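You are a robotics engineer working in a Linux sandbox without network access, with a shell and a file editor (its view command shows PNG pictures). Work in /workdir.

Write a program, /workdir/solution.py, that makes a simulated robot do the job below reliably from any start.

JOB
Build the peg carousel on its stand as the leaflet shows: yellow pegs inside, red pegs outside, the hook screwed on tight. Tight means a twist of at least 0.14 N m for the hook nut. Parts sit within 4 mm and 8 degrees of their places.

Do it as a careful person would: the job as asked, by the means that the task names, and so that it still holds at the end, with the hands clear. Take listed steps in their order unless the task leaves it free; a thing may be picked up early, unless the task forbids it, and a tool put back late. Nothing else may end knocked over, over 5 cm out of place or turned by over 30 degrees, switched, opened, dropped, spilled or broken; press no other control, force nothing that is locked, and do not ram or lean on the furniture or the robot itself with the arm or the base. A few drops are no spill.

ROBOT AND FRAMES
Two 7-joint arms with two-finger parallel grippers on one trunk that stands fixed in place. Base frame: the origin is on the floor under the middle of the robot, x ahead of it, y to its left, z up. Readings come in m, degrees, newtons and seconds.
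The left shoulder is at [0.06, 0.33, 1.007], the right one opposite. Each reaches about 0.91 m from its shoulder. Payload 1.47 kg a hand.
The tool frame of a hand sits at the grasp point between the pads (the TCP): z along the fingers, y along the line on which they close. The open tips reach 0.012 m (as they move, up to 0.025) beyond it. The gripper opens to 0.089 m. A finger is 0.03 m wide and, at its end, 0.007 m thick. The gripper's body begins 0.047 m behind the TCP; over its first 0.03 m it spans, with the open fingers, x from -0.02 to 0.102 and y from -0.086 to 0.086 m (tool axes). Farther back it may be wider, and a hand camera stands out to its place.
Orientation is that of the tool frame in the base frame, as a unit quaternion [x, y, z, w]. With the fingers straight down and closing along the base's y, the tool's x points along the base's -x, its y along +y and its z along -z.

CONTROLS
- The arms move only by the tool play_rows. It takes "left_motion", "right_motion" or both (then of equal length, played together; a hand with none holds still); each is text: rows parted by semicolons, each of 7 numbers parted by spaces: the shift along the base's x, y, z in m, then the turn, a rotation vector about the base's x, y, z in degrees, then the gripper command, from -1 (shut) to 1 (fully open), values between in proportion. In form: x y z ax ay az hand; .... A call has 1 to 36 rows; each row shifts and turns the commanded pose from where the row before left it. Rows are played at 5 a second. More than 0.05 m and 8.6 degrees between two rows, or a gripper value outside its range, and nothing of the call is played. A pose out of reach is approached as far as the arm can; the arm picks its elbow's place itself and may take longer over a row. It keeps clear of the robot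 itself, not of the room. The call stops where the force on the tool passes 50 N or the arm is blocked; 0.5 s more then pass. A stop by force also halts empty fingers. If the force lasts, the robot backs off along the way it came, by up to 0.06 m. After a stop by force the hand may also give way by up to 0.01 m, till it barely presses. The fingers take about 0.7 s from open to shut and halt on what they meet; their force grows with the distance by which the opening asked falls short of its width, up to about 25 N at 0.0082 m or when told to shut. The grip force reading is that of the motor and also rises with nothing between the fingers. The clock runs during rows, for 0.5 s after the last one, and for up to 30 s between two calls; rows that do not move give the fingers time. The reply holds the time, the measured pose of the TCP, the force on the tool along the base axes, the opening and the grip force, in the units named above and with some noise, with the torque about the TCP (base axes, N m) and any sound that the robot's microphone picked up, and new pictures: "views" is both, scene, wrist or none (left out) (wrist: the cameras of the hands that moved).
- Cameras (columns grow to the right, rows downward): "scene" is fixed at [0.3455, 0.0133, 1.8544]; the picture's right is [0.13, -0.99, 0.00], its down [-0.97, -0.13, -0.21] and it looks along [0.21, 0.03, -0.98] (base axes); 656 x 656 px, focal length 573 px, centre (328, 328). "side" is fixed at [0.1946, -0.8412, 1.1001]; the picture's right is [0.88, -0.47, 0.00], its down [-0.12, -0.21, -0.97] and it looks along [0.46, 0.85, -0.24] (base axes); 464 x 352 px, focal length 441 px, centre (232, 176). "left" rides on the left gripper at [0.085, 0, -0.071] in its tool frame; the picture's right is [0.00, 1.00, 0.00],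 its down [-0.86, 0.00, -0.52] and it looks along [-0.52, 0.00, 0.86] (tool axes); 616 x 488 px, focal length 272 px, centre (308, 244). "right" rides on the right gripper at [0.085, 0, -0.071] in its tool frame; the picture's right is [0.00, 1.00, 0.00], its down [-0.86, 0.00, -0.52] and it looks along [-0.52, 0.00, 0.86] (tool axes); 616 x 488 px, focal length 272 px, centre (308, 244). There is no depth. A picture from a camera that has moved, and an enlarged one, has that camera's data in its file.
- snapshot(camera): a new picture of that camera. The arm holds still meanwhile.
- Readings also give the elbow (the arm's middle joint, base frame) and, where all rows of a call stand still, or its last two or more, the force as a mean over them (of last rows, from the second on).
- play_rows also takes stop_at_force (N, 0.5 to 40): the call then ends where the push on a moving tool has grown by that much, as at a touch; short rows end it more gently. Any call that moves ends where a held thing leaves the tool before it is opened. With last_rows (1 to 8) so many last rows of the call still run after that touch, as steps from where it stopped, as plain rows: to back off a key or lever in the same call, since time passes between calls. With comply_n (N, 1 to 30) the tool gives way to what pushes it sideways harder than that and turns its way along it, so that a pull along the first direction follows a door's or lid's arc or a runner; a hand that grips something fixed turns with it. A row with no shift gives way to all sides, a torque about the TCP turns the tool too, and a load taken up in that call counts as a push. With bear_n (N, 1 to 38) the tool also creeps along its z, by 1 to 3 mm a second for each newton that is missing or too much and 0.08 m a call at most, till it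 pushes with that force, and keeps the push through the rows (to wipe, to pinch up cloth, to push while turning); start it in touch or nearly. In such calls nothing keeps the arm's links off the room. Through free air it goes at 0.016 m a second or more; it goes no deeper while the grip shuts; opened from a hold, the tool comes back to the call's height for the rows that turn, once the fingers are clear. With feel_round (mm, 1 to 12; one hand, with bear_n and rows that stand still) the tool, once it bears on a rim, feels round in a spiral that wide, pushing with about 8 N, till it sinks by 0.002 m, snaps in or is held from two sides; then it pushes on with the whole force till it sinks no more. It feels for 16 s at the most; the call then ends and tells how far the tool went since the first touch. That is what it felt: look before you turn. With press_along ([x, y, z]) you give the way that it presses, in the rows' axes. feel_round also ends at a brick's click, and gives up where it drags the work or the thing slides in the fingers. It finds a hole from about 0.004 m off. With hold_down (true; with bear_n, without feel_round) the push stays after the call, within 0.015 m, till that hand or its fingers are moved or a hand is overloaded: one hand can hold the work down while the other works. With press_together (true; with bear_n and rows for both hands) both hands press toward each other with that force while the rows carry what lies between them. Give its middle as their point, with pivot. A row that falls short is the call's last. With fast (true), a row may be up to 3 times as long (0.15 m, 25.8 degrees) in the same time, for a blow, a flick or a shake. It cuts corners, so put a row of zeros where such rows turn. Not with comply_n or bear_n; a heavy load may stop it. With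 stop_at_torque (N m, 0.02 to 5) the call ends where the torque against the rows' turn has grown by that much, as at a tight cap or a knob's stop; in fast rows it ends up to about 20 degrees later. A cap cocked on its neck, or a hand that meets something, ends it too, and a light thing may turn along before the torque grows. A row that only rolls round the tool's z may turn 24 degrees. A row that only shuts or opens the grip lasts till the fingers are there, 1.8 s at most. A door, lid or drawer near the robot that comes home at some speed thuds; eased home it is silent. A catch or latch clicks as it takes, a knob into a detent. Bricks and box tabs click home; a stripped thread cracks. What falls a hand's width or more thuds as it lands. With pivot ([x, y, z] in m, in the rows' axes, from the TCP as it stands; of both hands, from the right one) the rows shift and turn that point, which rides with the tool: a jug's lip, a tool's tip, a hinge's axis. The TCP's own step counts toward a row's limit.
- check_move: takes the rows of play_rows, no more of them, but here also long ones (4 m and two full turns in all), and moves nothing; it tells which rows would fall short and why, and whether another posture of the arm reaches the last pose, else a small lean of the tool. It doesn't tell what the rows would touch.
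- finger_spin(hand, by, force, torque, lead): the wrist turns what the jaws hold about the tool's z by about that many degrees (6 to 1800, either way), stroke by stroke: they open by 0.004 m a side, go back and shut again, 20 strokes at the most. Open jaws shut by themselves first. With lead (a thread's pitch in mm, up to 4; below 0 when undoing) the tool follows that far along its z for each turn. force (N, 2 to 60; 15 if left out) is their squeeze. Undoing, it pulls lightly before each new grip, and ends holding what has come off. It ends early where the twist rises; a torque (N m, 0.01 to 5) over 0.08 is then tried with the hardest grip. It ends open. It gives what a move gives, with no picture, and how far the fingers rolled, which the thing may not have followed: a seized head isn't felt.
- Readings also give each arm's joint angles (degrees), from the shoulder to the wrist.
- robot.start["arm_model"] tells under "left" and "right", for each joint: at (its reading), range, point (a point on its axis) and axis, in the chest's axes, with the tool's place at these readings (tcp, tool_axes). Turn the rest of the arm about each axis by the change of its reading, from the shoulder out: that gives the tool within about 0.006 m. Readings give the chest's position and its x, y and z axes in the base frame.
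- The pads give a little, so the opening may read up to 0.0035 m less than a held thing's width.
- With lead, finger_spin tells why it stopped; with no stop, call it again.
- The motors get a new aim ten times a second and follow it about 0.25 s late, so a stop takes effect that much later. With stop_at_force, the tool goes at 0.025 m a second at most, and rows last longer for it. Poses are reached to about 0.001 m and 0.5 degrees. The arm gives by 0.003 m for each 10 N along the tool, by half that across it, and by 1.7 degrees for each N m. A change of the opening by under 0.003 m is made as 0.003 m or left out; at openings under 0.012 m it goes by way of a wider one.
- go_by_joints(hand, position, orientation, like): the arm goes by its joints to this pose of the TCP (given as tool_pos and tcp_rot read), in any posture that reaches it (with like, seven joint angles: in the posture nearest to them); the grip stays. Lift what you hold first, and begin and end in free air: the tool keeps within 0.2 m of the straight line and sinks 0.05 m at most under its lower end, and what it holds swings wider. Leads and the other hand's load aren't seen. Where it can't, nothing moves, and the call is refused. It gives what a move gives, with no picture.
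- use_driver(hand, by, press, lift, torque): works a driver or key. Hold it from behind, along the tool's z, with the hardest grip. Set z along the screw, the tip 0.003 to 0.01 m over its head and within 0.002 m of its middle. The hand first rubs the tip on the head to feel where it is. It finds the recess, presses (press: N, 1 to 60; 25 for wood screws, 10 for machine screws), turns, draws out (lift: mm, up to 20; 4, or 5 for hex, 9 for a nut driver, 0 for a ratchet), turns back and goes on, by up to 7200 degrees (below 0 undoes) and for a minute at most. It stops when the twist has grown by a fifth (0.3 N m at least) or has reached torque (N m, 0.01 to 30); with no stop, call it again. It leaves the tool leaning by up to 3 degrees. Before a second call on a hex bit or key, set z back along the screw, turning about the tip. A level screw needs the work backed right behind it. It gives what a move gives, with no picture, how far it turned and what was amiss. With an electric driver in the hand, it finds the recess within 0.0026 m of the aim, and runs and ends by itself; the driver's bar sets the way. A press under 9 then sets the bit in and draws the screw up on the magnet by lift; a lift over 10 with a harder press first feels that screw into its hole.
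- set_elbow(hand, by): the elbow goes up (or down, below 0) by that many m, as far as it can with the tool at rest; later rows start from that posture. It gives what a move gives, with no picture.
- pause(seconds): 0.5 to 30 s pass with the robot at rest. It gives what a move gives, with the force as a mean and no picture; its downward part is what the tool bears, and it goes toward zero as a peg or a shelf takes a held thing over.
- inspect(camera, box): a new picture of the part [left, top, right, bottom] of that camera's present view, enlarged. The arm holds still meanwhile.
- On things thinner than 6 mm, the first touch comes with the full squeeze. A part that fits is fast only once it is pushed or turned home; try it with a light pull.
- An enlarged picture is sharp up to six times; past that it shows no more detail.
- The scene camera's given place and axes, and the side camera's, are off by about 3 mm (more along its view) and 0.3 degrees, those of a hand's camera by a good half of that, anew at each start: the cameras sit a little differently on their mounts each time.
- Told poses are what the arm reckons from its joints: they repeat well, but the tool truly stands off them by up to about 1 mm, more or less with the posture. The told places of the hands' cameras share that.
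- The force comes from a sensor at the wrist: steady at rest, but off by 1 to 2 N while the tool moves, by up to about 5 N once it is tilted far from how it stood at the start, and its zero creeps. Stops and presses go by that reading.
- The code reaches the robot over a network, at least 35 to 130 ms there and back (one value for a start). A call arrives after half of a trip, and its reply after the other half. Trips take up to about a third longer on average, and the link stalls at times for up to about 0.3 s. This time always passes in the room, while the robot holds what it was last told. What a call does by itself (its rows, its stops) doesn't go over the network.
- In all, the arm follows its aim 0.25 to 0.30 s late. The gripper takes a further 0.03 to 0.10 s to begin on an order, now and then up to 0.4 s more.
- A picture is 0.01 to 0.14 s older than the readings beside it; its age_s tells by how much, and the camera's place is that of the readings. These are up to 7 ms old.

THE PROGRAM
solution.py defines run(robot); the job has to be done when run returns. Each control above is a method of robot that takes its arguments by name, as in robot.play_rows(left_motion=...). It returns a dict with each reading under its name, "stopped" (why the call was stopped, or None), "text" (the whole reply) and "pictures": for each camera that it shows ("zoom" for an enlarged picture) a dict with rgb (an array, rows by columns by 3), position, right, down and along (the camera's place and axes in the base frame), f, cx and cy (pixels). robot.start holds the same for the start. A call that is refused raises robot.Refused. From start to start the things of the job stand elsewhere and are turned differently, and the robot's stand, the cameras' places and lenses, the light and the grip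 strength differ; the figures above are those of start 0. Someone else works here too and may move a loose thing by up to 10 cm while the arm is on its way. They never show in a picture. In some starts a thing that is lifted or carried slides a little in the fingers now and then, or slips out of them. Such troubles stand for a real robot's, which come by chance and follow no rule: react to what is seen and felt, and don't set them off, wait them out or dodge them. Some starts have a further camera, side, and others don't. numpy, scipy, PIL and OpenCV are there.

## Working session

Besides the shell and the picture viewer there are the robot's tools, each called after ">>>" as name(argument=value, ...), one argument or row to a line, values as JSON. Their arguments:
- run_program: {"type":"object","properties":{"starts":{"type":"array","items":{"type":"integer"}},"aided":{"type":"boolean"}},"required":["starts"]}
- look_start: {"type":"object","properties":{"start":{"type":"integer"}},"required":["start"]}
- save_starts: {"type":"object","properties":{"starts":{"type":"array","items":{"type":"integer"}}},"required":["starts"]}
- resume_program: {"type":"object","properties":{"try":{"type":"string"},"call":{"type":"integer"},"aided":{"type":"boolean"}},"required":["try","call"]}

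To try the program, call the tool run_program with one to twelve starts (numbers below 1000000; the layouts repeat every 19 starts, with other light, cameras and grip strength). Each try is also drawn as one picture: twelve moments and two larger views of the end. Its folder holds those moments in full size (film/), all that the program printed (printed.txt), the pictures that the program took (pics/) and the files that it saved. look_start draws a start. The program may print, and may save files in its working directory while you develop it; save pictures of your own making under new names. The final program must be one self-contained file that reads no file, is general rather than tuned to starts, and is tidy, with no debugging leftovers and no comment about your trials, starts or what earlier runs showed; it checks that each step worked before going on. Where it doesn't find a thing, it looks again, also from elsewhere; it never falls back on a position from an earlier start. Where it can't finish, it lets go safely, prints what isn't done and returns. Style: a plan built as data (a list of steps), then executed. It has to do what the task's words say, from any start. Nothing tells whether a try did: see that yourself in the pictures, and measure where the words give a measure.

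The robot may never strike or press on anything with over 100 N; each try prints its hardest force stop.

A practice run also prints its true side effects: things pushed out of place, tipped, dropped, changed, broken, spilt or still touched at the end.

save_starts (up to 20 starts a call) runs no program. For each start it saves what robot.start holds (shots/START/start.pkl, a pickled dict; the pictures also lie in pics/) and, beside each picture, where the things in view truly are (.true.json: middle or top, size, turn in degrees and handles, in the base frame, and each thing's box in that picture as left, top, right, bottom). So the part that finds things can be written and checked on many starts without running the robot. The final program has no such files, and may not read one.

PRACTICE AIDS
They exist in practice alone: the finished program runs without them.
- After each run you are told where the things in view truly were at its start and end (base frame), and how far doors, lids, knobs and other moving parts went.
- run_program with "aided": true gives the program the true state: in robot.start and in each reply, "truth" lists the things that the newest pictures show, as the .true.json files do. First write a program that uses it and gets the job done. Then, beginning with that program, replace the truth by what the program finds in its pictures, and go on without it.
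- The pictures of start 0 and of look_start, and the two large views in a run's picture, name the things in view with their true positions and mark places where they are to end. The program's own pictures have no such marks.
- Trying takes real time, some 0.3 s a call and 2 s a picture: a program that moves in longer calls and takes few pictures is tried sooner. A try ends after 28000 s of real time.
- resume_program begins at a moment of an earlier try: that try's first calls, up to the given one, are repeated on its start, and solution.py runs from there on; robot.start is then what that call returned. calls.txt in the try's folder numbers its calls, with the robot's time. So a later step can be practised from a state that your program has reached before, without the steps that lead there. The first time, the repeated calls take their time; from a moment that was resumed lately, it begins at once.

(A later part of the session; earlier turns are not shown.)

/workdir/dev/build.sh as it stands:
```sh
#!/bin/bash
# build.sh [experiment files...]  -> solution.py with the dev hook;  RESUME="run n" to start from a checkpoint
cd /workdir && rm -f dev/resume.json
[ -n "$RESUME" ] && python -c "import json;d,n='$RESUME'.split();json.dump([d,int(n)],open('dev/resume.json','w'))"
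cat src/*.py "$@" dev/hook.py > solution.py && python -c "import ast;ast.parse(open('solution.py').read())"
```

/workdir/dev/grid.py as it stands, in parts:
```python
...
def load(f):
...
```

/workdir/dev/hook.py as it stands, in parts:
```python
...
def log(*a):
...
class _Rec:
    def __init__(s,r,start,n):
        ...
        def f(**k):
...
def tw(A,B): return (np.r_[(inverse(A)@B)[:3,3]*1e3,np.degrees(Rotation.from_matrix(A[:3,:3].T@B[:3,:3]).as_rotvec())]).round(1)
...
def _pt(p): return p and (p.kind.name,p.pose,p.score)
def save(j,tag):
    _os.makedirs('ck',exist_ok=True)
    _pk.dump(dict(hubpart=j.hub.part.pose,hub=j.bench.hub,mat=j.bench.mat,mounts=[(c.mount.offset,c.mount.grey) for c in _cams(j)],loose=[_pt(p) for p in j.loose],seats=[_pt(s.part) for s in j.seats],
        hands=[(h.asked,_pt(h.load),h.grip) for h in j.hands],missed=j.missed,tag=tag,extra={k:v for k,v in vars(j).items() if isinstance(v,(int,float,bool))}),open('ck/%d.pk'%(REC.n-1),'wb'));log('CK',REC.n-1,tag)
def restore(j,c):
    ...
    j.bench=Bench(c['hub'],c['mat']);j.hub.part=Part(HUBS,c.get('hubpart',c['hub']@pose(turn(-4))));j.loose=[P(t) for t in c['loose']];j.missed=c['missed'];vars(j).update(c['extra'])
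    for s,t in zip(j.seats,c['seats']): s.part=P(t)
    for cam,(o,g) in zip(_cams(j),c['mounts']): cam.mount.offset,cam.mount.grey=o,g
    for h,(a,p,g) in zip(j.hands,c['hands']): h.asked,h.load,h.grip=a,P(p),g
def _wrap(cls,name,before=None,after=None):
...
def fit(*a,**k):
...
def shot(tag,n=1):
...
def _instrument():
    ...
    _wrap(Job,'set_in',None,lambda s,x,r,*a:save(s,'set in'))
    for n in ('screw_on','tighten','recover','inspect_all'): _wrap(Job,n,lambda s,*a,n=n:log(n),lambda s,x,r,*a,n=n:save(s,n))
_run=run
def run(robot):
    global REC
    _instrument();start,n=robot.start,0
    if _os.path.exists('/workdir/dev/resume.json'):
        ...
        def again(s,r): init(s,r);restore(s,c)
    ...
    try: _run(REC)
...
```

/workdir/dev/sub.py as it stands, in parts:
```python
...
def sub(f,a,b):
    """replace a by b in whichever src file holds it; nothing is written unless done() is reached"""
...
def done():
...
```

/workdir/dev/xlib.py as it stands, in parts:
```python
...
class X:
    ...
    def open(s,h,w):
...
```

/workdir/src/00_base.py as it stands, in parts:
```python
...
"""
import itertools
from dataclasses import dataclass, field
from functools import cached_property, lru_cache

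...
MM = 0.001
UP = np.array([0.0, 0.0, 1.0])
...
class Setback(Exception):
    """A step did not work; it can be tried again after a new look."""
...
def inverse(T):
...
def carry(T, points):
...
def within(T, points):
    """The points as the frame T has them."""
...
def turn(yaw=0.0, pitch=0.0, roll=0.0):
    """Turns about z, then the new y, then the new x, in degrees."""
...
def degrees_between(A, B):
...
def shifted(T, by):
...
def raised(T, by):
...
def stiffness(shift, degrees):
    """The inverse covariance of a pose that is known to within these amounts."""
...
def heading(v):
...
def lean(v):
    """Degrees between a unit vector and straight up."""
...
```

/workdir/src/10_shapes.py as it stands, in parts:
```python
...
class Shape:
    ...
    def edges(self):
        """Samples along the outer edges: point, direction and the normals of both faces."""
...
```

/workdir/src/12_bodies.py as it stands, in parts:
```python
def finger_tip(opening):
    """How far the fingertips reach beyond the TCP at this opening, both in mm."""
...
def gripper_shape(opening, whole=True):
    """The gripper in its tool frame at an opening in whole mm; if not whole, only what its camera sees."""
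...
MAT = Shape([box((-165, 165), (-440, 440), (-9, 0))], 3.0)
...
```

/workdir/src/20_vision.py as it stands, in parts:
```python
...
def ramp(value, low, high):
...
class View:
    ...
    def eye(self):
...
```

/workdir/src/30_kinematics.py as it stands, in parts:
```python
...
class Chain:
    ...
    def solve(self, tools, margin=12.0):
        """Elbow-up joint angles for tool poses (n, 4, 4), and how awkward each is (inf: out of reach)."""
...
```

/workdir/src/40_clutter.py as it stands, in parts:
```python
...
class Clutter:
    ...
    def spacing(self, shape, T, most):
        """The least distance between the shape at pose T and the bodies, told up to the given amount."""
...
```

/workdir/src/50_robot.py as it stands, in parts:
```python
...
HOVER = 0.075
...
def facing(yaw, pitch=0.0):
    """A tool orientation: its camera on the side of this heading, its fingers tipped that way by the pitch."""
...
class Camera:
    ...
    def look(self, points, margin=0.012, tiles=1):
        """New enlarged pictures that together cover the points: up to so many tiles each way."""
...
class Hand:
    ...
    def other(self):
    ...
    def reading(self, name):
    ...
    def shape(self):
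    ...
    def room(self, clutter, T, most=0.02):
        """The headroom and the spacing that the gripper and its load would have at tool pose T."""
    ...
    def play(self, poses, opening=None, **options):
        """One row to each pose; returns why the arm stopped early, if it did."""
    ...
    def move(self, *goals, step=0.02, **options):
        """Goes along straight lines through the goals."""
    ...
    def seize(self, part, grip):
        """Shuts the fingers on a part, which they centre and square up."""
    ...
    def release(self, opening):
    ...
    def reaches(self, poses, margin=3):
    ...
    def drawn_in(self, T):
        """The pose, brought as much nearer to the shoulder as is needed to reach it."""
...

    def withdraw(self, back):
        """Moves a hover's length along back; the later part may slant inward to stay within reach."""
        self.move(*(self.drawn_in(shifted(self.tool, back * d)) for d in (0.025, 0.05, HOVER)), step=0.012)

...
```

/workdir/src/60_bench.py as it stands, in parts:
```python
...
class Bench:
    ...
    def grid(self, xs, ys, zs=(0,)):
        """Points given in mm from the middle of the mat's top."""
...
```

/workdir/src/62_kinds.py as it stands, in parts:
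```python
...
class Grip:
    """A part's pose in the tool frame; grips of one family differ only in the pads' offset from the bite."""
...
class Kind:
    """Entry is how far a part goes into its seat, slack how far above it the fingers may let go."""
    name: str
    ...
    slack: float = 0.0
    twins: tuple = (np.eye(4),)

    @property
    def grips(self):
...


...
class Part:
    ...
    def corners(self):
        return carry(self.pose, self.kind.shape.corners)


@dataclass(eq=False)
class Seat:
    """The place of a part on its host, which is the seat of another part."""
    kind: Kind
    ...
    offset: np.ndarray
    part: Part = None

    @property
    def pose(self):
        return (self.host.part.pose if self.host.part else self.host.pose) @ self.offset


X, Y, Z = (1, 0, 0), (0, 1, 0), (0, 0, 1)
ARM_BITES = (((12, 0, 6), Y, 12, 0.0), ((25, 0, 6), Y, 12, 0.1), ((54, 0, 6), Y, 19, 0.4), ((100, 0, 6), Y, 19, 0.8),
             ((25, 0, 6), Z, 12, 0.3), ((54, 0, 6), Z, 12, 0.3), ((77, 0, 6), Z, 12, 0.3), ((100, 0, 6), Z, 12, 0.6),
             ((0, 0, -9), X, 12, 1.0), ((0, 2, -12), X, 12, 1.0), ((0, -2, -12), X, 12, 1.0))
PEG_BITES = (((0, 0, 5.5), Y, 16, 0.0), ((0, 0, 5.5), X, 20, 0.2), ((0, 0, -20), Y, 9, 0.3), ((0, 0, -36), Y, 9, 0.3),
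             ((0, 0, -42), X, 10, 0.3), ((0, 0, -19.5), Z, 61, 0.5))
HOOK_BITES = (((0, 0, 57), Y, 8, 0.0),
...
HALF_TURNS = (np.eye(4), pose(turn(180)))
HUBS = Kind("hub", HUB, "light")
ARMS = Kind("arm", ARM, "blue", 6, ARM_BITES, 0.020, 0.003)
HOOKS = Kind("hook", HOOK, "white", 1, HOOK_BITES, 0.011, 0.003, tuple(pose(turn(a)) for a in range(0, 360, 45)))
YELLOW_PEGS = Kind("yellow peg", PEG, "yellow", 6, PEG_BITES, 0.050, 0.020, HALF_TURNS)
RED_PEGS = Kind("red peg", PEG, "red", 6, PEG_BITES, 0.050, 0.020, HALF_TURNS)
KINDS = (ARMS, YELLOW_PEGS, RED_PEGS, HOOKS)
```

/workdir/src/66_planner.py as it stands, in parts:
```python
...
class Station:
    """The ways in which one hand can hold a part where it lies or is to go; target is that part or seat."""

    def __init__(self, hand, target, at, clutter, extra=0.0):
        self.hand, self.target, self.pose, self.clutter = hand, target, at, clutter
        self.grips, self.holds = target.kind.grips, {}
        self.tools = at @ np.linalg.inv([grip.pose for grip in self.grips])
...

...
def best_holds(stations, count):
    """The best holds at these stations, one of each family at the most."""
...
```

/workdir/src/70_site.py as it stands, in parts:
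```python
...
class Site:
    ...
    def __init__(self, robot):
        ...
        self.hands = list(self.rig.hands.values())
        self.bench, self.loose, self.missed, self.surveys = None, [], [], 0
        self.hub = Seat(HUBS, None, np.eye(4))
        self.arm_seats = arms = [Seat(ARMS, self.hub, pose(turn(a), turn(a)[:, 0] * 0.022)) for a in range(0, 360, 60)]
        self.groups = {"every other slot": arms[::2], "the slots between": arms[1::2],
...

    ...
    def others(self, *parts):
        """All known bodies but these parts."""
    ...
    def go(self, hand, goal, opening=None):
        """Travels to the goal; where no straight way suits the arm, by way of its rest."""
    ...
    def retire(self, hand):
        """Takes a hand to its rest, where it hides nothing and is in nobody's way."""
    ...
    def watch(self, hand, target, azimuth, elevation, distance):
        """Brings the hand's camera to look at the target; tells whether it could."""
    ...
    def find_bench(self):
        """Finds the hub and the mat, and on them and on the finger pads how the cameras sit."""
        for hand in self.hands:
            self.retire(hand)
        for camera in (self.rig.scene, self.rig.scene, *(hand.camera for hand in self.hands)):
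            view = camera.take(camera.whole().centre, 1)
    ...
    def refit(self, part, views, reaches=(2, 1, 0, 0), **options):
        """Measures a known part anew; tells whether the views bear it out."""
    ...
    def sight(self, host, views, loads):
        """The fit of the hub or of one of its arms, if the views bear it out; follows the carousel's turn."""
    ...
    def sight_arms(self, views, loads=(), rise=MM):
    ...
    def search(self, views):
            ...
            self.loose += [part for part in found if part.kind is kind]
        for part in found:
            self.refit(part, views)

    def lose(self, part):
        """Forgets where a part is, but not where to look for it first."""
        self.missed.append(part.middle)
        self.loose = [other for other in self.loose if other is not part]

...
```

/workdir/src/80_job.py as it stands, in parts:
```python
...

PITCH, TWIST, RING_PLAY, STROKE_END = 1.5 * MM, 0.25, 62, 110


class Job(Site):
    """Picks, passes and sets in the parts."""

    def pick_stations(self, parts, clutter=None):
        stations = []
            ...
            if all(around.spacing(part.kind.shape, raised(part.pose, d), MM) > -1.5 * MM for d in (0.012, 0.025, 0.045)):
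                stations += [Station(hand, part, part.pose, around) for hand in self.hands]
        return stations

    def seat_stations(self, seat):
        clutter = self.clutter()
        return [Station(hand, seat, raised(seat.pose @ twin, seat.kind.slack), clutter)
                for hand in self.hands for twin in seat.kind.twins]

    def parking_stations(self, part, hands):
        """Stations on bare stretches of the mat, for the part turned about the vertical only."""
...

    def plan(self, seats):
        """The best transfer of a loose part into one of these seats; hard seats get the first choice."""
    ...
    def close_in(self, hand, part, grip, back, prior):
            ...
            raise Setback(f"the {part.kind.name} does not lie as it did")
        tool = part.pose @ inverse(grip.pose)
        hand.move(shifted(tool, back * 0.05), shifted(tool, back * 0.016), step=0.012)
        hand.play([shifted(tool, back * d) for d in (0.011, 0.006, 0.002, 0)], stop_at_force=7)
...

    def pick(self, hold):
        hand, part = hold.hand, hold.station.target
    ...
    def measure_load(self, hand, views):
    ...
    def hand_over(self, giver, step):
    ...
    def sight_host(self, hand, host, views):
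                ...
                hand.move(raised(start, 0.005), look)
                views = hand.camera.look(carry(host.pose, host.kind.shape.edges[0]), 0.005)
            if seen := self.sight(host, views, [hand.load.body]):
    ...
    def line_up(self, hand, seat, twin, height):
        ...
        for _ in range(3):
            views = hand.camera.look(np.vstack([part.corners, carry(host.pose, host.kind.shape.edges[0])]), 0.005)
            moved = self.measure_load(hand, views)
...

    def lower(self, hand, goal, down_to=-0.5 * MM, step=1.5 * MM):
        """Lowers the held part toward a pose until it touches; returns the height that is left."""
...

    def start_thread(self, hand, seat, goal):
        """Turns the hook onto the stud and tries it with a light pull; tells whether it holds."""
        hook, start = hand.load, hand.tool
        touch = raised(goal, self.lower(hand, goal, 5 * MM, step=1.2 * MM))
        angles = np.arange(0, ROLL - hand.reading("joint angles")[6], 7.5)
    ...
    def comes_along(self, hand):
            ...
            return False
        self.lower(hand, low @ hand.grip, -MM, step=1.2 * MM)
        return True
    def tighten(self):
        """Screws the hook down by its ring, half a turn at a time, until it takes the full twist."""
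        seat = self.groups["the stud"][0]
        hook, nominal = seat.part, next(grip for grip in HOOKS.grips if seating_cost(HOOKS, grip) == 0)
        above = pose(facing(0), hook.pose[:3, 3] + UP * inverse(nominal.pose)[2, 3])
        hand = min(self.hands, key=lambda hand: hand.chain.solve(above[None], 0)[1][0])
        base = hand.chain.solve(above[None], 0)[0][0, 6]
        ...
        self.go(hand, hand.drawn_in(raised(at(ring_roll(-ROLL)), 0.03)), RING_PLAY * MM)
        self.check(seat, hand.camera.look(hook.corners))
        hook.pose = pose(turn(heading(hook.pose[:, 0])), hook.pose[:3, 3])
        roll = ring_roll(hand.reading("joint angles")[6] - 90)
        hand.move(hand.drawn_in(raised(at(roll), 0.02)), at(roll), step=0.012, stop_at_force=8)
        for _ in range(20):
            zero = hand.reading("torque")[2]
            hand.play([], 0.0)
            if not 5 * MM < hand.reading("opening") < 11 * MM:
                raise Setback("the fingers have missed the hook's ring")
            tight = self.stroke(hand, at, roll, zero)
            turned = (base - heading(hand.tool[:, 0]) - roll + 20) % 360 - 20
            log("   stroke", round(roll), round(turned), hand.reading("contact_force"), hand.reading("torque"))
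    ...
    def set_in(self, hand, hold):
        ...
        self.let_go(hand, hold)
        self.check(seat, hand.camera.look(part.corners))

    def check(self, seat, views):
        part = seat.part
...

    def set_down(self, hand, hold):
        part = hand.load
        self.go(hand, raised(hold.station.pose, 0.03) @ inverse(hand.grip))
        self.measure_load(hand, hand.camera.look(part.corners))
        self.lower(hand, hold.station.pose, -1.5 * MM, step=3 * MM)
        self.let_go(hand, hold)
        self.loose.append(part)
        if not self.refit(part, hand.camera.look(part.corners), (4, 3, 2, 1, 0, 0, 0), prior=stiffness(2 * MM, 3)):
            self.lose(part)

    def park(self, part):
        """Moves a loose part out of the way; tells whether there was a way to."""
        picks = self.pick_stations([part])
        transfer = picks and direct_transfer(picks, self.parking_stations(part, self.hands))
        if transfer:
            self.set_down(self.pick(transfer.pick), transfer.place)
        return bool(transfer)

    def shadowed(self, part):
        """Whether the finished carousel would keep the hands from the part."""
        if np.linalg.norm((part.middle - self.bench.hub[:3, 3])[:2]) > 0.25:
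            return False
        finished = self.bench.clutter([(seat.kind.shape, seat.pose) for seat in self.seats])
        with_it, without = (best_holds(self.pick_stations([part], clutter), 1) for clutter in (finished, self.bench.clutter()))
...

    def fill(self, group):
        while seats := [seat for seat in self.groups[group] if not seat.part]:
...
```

```bash
cd /workdir && cat > /tmp/e.py <<'EOF'
exec(open('dev/sub.py').read())
# kinds
sub('62','''    """Entry is how far a part goes into its seat, slack how far above it the fingers may let go."""''',
'''    """Entry is how far a part goes into its seat, slack how far above it the fingers may let go, crown where to press."""''')
sub('62','''    twins: tuple = (np.eye(4),)
''','''    twins: tuple = (np.eye(4),)
    crown: tuple = (0, 0, 0.012)
''')
sub('62','"yellow", 6, PEG_BITES, 0.050, 0.020, HALF_TURNS)','"yellow", 6, PEG_BITES, 0.050, 0.018, HALF_TURNS, (0, 0, 0.011))')
sub('62','"red", 6, PEG_BITES, 0.050, 0.020, HALF_TURNS)','"red", 6, PEG_BITES, 0.050, 0.018, HALF_TURNS, (0, 0, 0.011))')
sub('62','''        return carry(self.pose, self.kind.shape.corners)
''','''        return carry(self.pose, self.kind.shape.corners)

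    @property
    def outline(self):
        return carry(self.pose, self.kind.shape.edges[0])
''')
sub('62','''        return (self.host.part.pose if self.host.part else self.host.pose) @ self.offset
''','''        return (self.host.part.pose if self.host.part else self.host.pose) @ self.offset

    def misfit(self, T, place=None):
        """How far a part at pose T is beside this seat's axis, how high above the seat, and by how many degrees askew."""
        place = self.pose if place is None else place
        x, y, z = within(place, T[:3, 3])
        askew = lean(T[:3, 2]) if self.kind is HOOKS else min(degrees_between(place @ twin, T) for twin in self.kind.twins)
        return np.hypot(x, y), z, askew
''')
# planner: custom grips
sub('66','''    def __init__(self, hand, target, at, clutter, extra=0.0):''','''    def __init__(self, hand, target, at, clutter, extra=0.0, grips=None):''')
sub('66','self.grips, self.holds = target.kind.grips, {}','self.grips, self.holds = grips or target.kind.grips, {}')
# site
sub('70','''        self.bench, self.loose, self.missed, self.surveys = None, [], [], 0
''','''        self.bench, self.loose, self.missed, self.surveys = None, [], [], 0
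        self.tight, self.setbacks = False, 0
''')
sub('70','''        for part in found:
            self.refit(part, views)
''','''        for part in found:
            self.refit(part, views)
        for part, seat in itertools.product(found, self.seats):
            if seat.kind is part.kind and not seat.part and np.less(seat.misfit(part.pose), (5 * MM, 25 * MM, 12)).all():
                seat.part = part
                self.loose.remove(part)
''')
# job
sub('80','''                stations += [Station(hand, part, part.pose, around) for hand in self.hands]''',
'''                stations += [Station(hand, part, part.pose, around, self.whims(part.kind)) for hand in self.hands]''')
sub('80','''        return [Station(hand, seat, raised(seat.pose @ twin, seat.kind.slack), clutter)
''','''        return [Station(hand, seat, raised(seat.pose @ twin, seat.kind.slack), clutter, self.whims(seat.kind))
''')
sub('80','''    def pick_stations(self, parts, clutter=None):''','''    def whims(self, kind):
        """Chance costs for a station's grips that grow with the setbacks in a row, so that a new try differs."""
        return 0.5 * max(0, self.setbacks - 1) * (CHANCE.random() + CHANCE.random(len(kind.grips)))

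    def pick_stations(self, parts, clutter=None):''')
sub('80','''PITCH, TWIST, RING_PLAY, STROKE_END = 1.5 * MM, 0.25, 62, 110
''','''PITCH, TWIST, RING_PLAY, STROKE_END = 1.5 * MM, 0.25, 62, 110
HOME = 2.5 * MM
CHANCE = np.random.default_rng(0)
''')
s=open('src/80_job.py').read()
a=s[s.index('    def parking_stations('):s.index('    def plan(')]
sub('80',a,'''    def bare_spots(self, part):
        """Some places on the mat, clear of the carousel, where the part could lie; each with its cost."""
        future = [(seat.kind.shape, seat.pose) for seat in self.seats if not seat.part]
        taken = np.vstack([carry(T, shape.cloud)[:, :2] for shape, T in self.others(part) + future if shape is not MAT])
        spots = self.bench.grid(range(-120, 101, 20), range(-400, 401, 20))
        spots = spots[np.linalg.norm(spots[:, :2] - self.bench.hub[:2, 3], axis=1) > 0.175 + part.kind.shape.radius / 2]
        extent = np.linalg.norm((part.corners - part.middle)[:, :2], axis=1).max()
        free = np.minimum(cKDTree(taken).query(spots[:, :2])[0] - extent, 0.035)
        cost = 60 * (0.035 - free) + 2 * np.linalg.norm(spots - part.middle, axis=1) + 3 * ramp(spots[:, 0], 0.6, 0.9)
        cost += ramp(np.linalg.norm((spots - part.middle)[:, :2], axis=1), 0.05, 0.03)
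        return [(spots[k], cost[k]) for k in np.argsort(cost)[:12:3]]

    def parking_stations(self, part, hands, attitude, grip=None):
        """Stations on bare stretches of the mat, for the part in this attitude or turned from it about the vertical."""
        clutter, stations = self.clutter(part), []
        for (spot, cost), hand, yaw in itertools.product(self.bare_spots(part), hands, range(0, 360, 45)):
            R = turn(yaw) @ attitude
            at = pose(R, spot - R @ part.kind.shape.middle)
            lowest = carry(at, part.kind.shape.corners)[:, 2].min() - MM
            drop = max(0, lowest + 2 * MM - carry(at @ inverse(grip.pose), hand.shape.corners)[:, 2].min()) if grip else 0
            at = raised(at, spot[2] - lowest + drop)
            if clutter.spacing(part.kind.shape, at, 4 * MM) >= 4 * MM:
                stations.append(Station(hand, part, at, clutter, cost + 100 * drop, grip and [grip]))
        return stations

''')
sub('80','self.parking_stations(part, self.hands))','self.parking_stations(part, self.hands, part.pose[:3, :3]))')
a=s[s.index('        tool = part.pose @ inverse(grip.pose)\n        hand.move(shifted(tool, back * 0.05)'):s.index('    def pick(self')]
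sub('80',a,'''        hover, tool = hand.tool, part.pose @ inverse(grip.pose)
        try:
            if not hand.move(shifted(tool, back * 0.05), shifted(tool, back * 0.016), step=0.012):
                hand.play([shifted(tool, back * d) for d in (0.011, 0.006, 0.002, 0)], stop_at_force=7)
            if np.linalg.norm(hand.tool[:3, 3] - tool[:3, 3]) > 3 * MM:
                raise Setback(f"the fingers were stopped short of the {part.kind.name}")
            hand.seize(part, grip)
        except Setback:
            hand.move(shifted(tool, back * 0.05), hover, step=0.012)
            raise

''')
sub('80','hand.camera.look(carry(host.pose, host.kind.shape.edges[0]), 0.005)','hand.camera.look(host.outline, 0.005)')
sub('80','np.vstack([part.corners, carry(host.pose, host.kind.shape.edges[0])])','np.vstack([part.corners, host.outline])')
a=s[s.index('    def lower(self'):s.index('    def start_thread(')]
sub('80',a,'''    def lower(self, hand, goal, down_to, step, force=3.5):
        """Lowers the held part toward a pose until it touches; returns the height that is left."""
        height = (hand.load.pose - goal)[2, 3]
        steps = np.linspace(height, down_to, 2 + int(abs(height - down_to) / step))[1:]
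        hand.play([raised(goal, z) @ inverse(hand.grip) for z in steps], stop_at_force=force)
        return (hand.load.pose - goal)[2, 3]

    def insert(self, hand, seat, goal):
        """Lowers the part into its seat and tells whether it entered; if not, takes it up again.

        A part that has entered is never pulled back, for the light carousel would come along with it.
        """
        start, kind = hand.tool, seat.kind
        left = self.lower(hand, goal, -0.5 * MM if kind is ARMS else kind.slack + 2 * MM, 2 * MM)
        if left > 0.75 * kind.entry:
            hand.move(start)
            return False
        if kind is ARMS and left > HOME:
            left = self.lower(hand, goal, -0.5 * MM, 2 * MM, force=8)
        hand.load.pose = raised(goal, left)
        return True

    def fingertip_pose(self, hand, seat):
        """The best tool pose that has the shut fingertips on the crown of a part that is home, if there is one."""
        crown, clutter, shut = carry(seat.pose, seat.kind.crown), self.clutter(seat.part), gripper_shape(0)
        pitches, tools = np.repeat((0, 15, -15, 30, -30, 45), 24), []
        for yaw, pitch in zip(itertools.cycle(range(0, 360, 15)), pitches):
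            R = facing(yaw + heading(seat.pose[:, 0]), pitch)
            tools.append(pose(R, crown - R @ (-13 * np.sign(pitch), 0, finger_tip(0)) * MM))
        joints, awkward = hand.chain.solve(np.array(tools), 6)
        cost = awkward + (pitches / 30) ** 2 + abs(joints[:, 6] - hand.reading("joint angles")[6]) / 200
        for k in np.argsort(cost)[:np.isfinite(cost).sum()]:
            ends = [raised(tools[k], z) for z in (-0.005, 0.035)]
            if hand.reaches(ends).all() and all(clutter.spacing(shut, T, 4 * MM) > 3 * MM for T in ends):
                return tools[k]
        return None

    def press(self, hand, seat):
        """Presses a part home with the shut fingertips: past the even drag of its fit, until the force rises."""
        tool = self.fingertip_pose(hand, seat)
        if tool is None:
            return
        self.go(hand, raised(tool, 0.035), 0.0)
        zero, drag = hand.reading("contact_force")[2], None
        for z in (4, -2, -4.5, -7, -9.5, -12):
            height = (hand.tool - tool)[2, 3]
            steps = np.linspace(height, z * MM, 2 + int((height - z * MM) / (3 * MM)))[1:]
            stopped = hand.play([raised(tool, step) for step in steps], stop_at_force=9)
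            force = hand.reading("contact_force")[2] - zero
            drag = force if drag is None else drag
            log("   press", z, ((hand.tool - tool)[:3, 3] * 1e3).round(1), round(force, 1))
            if stopped or force > min(drag + 1.2, 8) or force < 0.7 and z < -4:
                break
        seat.part.pose = raised(seat.part.pose, (seat.pose - seat.part.pose)[2, 3])
        hand.withdraw(UP, 0.05)

    def settle(self, hand, seat):
        """Looks at a part in its seat and presses it until it is home."""
        for presser in (hand, hand, hand.other, None):
            if self.check(hand, seat) < HOME:
                seat.home = True
                return
            if presser:
                self.retire(presser.other)
                self.press(hand := presser, seat)
        raise Setback(f"a {seat.kind.name} does not go home")

''')
sub('62','''    part: Part = None

''','''    part: Part = None
    home: bool = False

''')
sub('80','self.lower(hand, goal, 5 * MM, step=1.2 * MM)','self.lower(hand, goal, 5 * MM, 1.2 * MM)')
sub('80','self.lower(hand, low @ hand.grip, -MM, step=1.2 * MM)','self.lower(hand, low @ hand.grip, -MM, 1.2 * MM)')
sub('80','self.lower(hand, hold.station.pose, -1.5 * MM, step=3 * MM)','self.lower(hand, hold.station.pose, -1.5 * MM, 3 * MM)')
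sub('50','''    def withdraw(self, back):
        """Moves a hover's length along back; the later part may slant inward to stay within reach."""
        self.move(*(self.drawn_in(shifted(self.tool, back * d)) for d in (0.025, 0.05, HOVER)), step=0.012)''',
'''    def withdraw(self, back, far=HOVER):
        """Moves along back; the later part may slant inward to stay within reach."""
        self.move(*(self.drawn_in(shifted(self.tool, back * far * k / 3)) for k in (1, 2, 3)), step=0.012)''')
sub('80','''        self.check(seat, hand.camera.look(hook.corners))
        hook.pose = pose(''','''        self.check(hand, seat)
        hook.pose = pose(''')
sub('80','''        self.check(seat, hand.camera.look(hook.corners))
        log("   hook", tw(seat.pose, hook.pose))
        if not tight or (hook.pose - seat.pose)[2, 3] > 4 * MM:
            raise Setback("the hook does not come down tight")
''','''        if self.check(hand, seat) > 4 * MM or not tight:
            raise Setback("the hook does not come down tight")
        seat.home = True
''')
sub('80','''        seat = self.groups["the stud"][0]
''','''        seat = self.groups["the stud"][0]
        if seat.home:
            return
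''')
sub('70','self.tight, self.setbacks = False, 0','self.setbacks = 0')
sub('80','''            if not 5 * MM < hand.reading("opening") < 11 * MM:
''','''            if not 5 * MM < hand.reading("opening") < 11 * MM:
                hand.release(RING_PLAY)
                hand.withdraw(UP)
''')
a=s[s.index('        self.check(seat, hand.camera.look(part.corners))\n\n    def check'):s.index('    def set_down(')]
sub('80',a,'''        if seat.kind is not HOOKS:
            self.settle(hand, seat)

    def check(self, hand, seat):
        """Makes sure that a part is in its seat, as the hand's camera has both; returns how far it stands proud."""
        part, host, fits = seat.part, seat.host.part, []
        views = hand.camera.look(np.vstack([part.corners, host.outline]), 0.008)
        seen = self.sight(host, views, []) if host.kind is ARMS else None
        place = (seen.pose if seen else host.pose) @ seat.offset
        for height in sorted((0, 7 * MM, 14 * MM), key=lambda height: abs(height - seat.misfit(part.pose)[1])):
            fits.append(fit(part.kind.shape, part.kind.colour, pose(part.pose[:3, :3], place[:3, 3] + UP * height), views,
                            self.others(part), (4, 3, 2, 1, 0, 0, 0), stiffness((0.5 * MM, 0.5 * MM, 4 * MM), 2), doubt=0.1 * MM))
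            if fits[-1].score > 0.75:
                break
        best = max(fits, key=lambda f: f.score)
        beside, proud, askew = seat.misfit(best.pose, place)
        log("   check", part.kind.name, [round(f.score, 2) for f in fits], best.expected, "beside %.1f proud %.1f askew %.1f" % (beside * 1e3, proud * 1e3, askew))
        shot("check")
        if best.score < 0.4 or beside > 5 * MM or askew > 12:
            seat.part, seat.home = None, False
            self.lose(part)
            raise Setback(f"the {part.kind.name} is not in its place")
        part.pose = best.pose if host.kind is HUBS else seat.pose @ inverse(place) @ best.pose
        return proud

''')
a=s[s.index('    def set_down('):s.index('    def park(')]
sub('80',a,'''    def set_down(self, hand, hold):
        part = hand.load
        self.go(hand, raised(hold.station.pose, 0.04) @ inverse(hand.grip))
        with suppress(Setback):
            self.measure_load(hand, hand.camera.look(part.corners))
        hand.move(raised(hold.station.pose, 0.03) @ inverse(hand.grip))
        self.lower(hand, hold.station.pose, -1.5 * MM, 3 * MM)
        self.let_go(hand, hold)
        self.loose.append(part)
        if not self.refit(part, hand.camera.look(part.corners), (4, 3, 2, 1, 0, 0, 0), prior=stiffness(2 * MM, 3)):
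            self.lose(part)

    def put_away(self, hand):
        """Sets the held part down on the mat: upright if it nearly is, else with the fingers pointing down."""
        part = hand.load
        grip = Grip(hand.grip, round(hand.reading("opening") / MM), 0, (), ())
        attitudes = [turn(heading(part.pose[:, 0]))] * bool(lean(part.pose[:3, 2]) < 40)
        for attitude in attitudes + [facing(0, pitch) @ hand.grip[:3, :3] for pitch in (0, 25)]:
            for hold in best_holds(self.parking_stations(part, [hand], attitude, grip), 1):
                return self.set_down(hand, hold)
        raise Setback(f"there is no room to set the {part.kind.name} down")

''')
sub('00','import itertools\n','import itertools\nfrom contextlib import suppress\n')
a=s[s.index('    def fill('):]
sub('80',a,'''    def free(self, kind):
        """Moves a part of the kind, or else a neighbour of one, to where there is more room."""
        own = [part for part in self.loose if part.kind is kind]
        near = [part for part in self.loose if part not in own and own
                and cKDTree(part.outline).query(np.vstack([other.outline for other in own]))[0].min() < 0.05]
        if not any(map(self.park, sorted(own + near, key=lambda part: CHANCE.random() + 0.7 * (part in near)))):
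            raise Setback(f"no {kind.name} is within reach")

    def fill(self, group):
        """Brings a part into each seat of the group."""
        for seat in self.groups[group]:
            if seat.part and not seat.home and seat.kind is not HOOKS:
                hand = min(self.hands, key=lambda hand: self.fingertip_pose(hand, seat) is None)
                self.retire(hand.other)
                self.press(hand, seat)
                self.settle(hand, seat)
        moved = 0
        while seats := [seat for seat in self.groups[group] if not seat.part]:
            transfer = self.plan(self.balancing(group)) or self.plan(seats)
            if transfer:
                hand = self.pick(transfer.pick)
                for step in transfer.passes:
                    hand = self.hand_over(hand, step)
                self.set_in(hand, transfer.place)
                self.setbacks = 0
            elif (moved := moved + 1) > 4:
                raise Setback(f"no {seats[0].kind.name} can be brought to {group}")
            else:
                self.free(seats[0].kind)

    def look_over(self):
        """With the hands clear, makes sure from above that every part is in its place."""
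        for hand in self.hands:
            self.retire(hand)
        views = self.rig.scene.look(self.spokes)
        seen = self.sight_arms(views)
        for seat in self.seats:
            host = seat.host.part
            T = seen[host].pose @ inverse(host.pose) @ seat.part.pose if host in seen else seat.part.pose
            found = fit(seat.kind.shape, seat.kind.colour, T, views, self.others(seat.part), (3, 2, 1, 0, 0), stiffness(MM, 1))
            log("   final", seat.kind.name, round(found.score, 2), found.expected, tw(T, found.pose))
            if found.expected > 15 and found.score < 0.4:
                seat.home = False
        for seat in [seat for seat in self.seats if not seat.home]:
            hand = self.rig.hands["left" if seat.pose[1, 3] > 0 else "right"]
            self.watch(hand, seat.part.middle, 130, 55, 0.2)
            seat.home = self.check(hand, seat) < 3.5 * MM
        for hand in self.hands:
            self.retire(hand)
        if not all(seat.home for seat in self.seats):
            raise Setback("a part has come loose")

    def empty_hands(self):
        """Sets down whatever is held and takes the hands away."""
        for hand in sorted(self.hands, key=lambda hand: hand.load is not None):
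            if hand.load:
                self.put_away(hand)
            self.retire(hand)
''')
done()
open('src/90_run.py','w').write('''

# ---------------------------------------------------------------- the plan

PLAN = [
    ("find the hub on its stand", Job.find_bench),
    ("find the loose parts", Job.survey),
    ("move parts out from where the carousel will be", Job.make_room),
    ("set three arms into every other slot", Job.fill, "every other slot"),
    ("set three arms into the slots between", Job.fill, "the slots between"),
    ("start the hook on the stud", Job.fill, "the stud"),
    ("screw the hook tight", Job.tighten),
    ("press the yellow pegs into the inner holes", Job.fill, "the inner holes"),
    ("press the red pegs into the outer holes", Job.fill, "the outer holes"),
    ("look the carousel over with the hands clear", Job.look_over),
]
SETBACKS_IN_A_ROW, SETBACKS_IN_ALL = 8, 40


def run(robot):
    """Works through the plan. After a setback it goes through it again, and the steps skip what is done."""
    job, reached = Job(robot), 0
    for _ in range(SETBACKS_IN_ALL):
        try:
            job.empty_hands()
            for number, (_, step, *arguments) in enumerate(PLAN):
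                step(job, *arguments)
                reached = max(reached, number + 1)
            print("The carousel is built.")
            return
        except (Setback, robot.Refused) as setback:
            print(f"Setback: {setback}.")
            job.setbacks += 1
            if job.setbacks >= SETBACKS_IN_A_ROW:
                break
    with suppress(Setback, robot.Refused):
        job.empty_hands()
    print("Not done: " + "; ".join(name for name, *_ in PLAN[reached:]) + ".")
''')
exec(open('dev/sub.py').read())
sub('70','''        """Finds the hub and the mat, and on them and on the finger pads how the cameras sit."""
        for hand in self.hands:
            self.retire(hand)
''','''        """Finds the hub and the mat, and on them and on the finger pads how the cameras sit."""
        if self.hub.part:
            return
''')
done()
s=open('dev/hook.py').read()
s=s.replace("seats=[_pt(s.part) for s in j.seats],","seats=[_pt(s.part) for s in j.seats],home=[s.home for s in j.seats],")
s=s.replace("    for s,t in zip(j.seats,c['seats']): s.part=P(t)\n","    for s,t,h in zip(j.seats,c['seats'],c.get('home') or map(bool,c['seats'])): s.part,s.home=P(t),h\n")
s=s.replace("for n in ('screw_on','tighten','recover','inspect_all')","_wrap(Job,'put_away',lambda s,*a:log('put away'));_wrap(Job,'free',lambda s,*a:log('free'));_wrap(Job,'fill');_wrap(Job,'settle')\n    for n in ('tighten','look_over')")
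s=s.replace("    _instrument();start,n","    _instrument();PLAN[:]=[(a,getattr(Job,_NAMES[f]),*b) for a,f,*b in PLAN];start,n")
s=s.replace("_run=run\n","_run=run;_NAMES={f:n for c in (Site,Job) for n,f in vars(c).items() if callable(f)}\n")
open('dev/hook.py','w').write(s)
EOF
python /tmp/e.py && grep -n "pads\|PADS" src/*.py | head; RESUME="023_start0 282" dev/build.sh && echo ok
```

```text
okTraceback (most recent call last):
  File "/tmp/e.py", line 239, in <module>
    sub('80',a,'''    def set_down(self, hand, hold):
    ~~~^^^^^^^^^^^^^^^^^^^^^^^^^^^^^^^^^^^^^^^^^^^^^^
            part = hand.load
            ^^^^^^^^^^^^^^^^
    ...<19 lines>...
    
    
    ''')
    ^^^^
  File "<string>", line 8, in sub
AssertionError: ('FILES', [], '    def set_down(self, hand, hold):\n        part = hand.load\n        self.go(han')
```

```bash
cd /workdir && grep -v "^sub('80','self.lower(hand, hold.station.pose, -1.5 \* MM, step=3" /tmp/e.py > /tmp/e2.py && python /tmp/e2.py && RESUME="023_start0 282" dev/build.sh && echo ok && python - <<'EOF'
import subprocess
print(subprocess.run('python -m pyflakes solution.py',shell=True,capture_output=True,text=True))
EOF
```

```text
edited ['62_kinds.py', '66_planner.py', '70_site.py', '80_job.py', '50_robot.py', '00_base.py']
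edited ['70_site.py']
ok
CompletedProcess(args='python -m pyflakes solution.py', returncode=1, stdout='', stderr='
python3.13: No module named pyflakes\n')
```

>>> resume_program(
  try="023_start0",
  call=282,
)

```text
start 0: the program ran to its end; ended at 1748 s after 858 calls; force stops 0; side effects: none; picture: runs/030_start0/film.png
truly, at the start (base frame, m): carousel arm middle [0.788, 0.211, 0.756], turned 65.0 degrees; hanging peg middle [0.485, -0.372, 0.77], turned -31.0 degrees; hanging peg middle [0.663, -0.309, 0.779], turned 42.0 degrees; carousel arm middle [0.531, 0.239, 0.754], turned 161.0 degrees; hanging peg middle [0.718, -0.161, 0.779], turned -52.0 degrees; hanging peg middle [0.737, -0.261, 0.779], turned 159.0 degrees; carousel arm middle [0.712, 0.311, 0.771], turned 6.0 degrees; hanging peg middle [0.62, -0.43, 0.779], turned -54.0 degrees; hanging peg middle [0.523, -0.034, 0.779], turned 48.0 degrees; carousel arm middle [0.675, 0.258, 0.768], turned 0.0 degrees; hanging peg middle [0.58, -0.419, 0.779], turned -84.0 degrees; hanging peg middle [0.542, -0.294, 0.779], turned 74.0 degrees; carousel arm middle [0.613, 0.421, 0.756], turned 172.0 degrees; hanging peg middle [0.732, -0.113, 0.779], turned 92.0 degrees; hanging peg middle [0.744, -0.329, 0.779], turned -150.0 degrees; carousel arm middle [0.626, 0.107, 0.756], turned 12.0 degrees
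truly, at the end (base frame, m): carousel arm middle [0.613, -0.046, 0.812], turned -149.0 degrees; hanging peg middle [0.743, 0.029, 0.821], turned 30.0 degrees; hanging peg middle [0.571, 0.053, 0.797], turned 150.0 degrees; carousel arm middle [0.613, 0.029, 0.807], turned 150.0 degrees; hanging peg middle [0.611, -0.047, 0.809], turned -149.0 degrees; hanging peg middle [0.681, -0.13, 0.825], turned -88.0 degrees; carousel arm middle [0.679, -0.082, 0.824], turned -87.0 degrees; hanging peg middle [0.612, 0.029, 0.804], turned 150.0 degrees; hanging peg middle [0.571, -0.071, 0.807], turned -149.0 degrees; carousel arm middle [0.679, 0.066, 0.813], turned 88.0 degrees; hanging peg middle [0.679, -0.084, 0.82], turned 93.0 degrees; hanging peg middle [0.779, -0.071, 0.845], turned -32.0 degrees; carousel arm middle [0.74, -0.046, 0.829], turned -32.0 degrees; hanging peg middle [0.679, 0.068, 0.81], turned 88.0 degrees; hanging peg middle [0.68, 0.115, 0.809], turned 89.0 degrees; carousel arm middle [0.741, 0.028, 0.824], turned 29.0 degrees
Setback: the yellow peg is not in its place.
Setback: the yellow peg is not in its place.
Setback: the red peg is not in its place.
Setback: the red peg is not in its place.
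Setback: the red peg is not in its place.
Setback: the red peg is not in its place.
Setback: the red peg is not in its place.
Setback: the red peg is not in its place.
Setback: the arm is not where it was.
Setback: the arm is not where it was.
Setback: the arm is not where it was.
Setback: the arm is not where it was.
Setback: the red peg cannot be made out in the fingers.
Setback: the arm is not where it was.
Setback: the red peg is not where it was.
Setback: no red peg is within reach.
Setback: no red peg is within reach.
Setback: no red peg is within reach.
Setback: no red peg is within reach.
Setback: no red peg is within reach.
Setback: no red peg is within reach.
Setback: no red peg is within reach.
Not done: press the red pegs into the outer holes; look the carousel over with the hands clear.
real 1923 s, cpu 80 s, calls 1141
```

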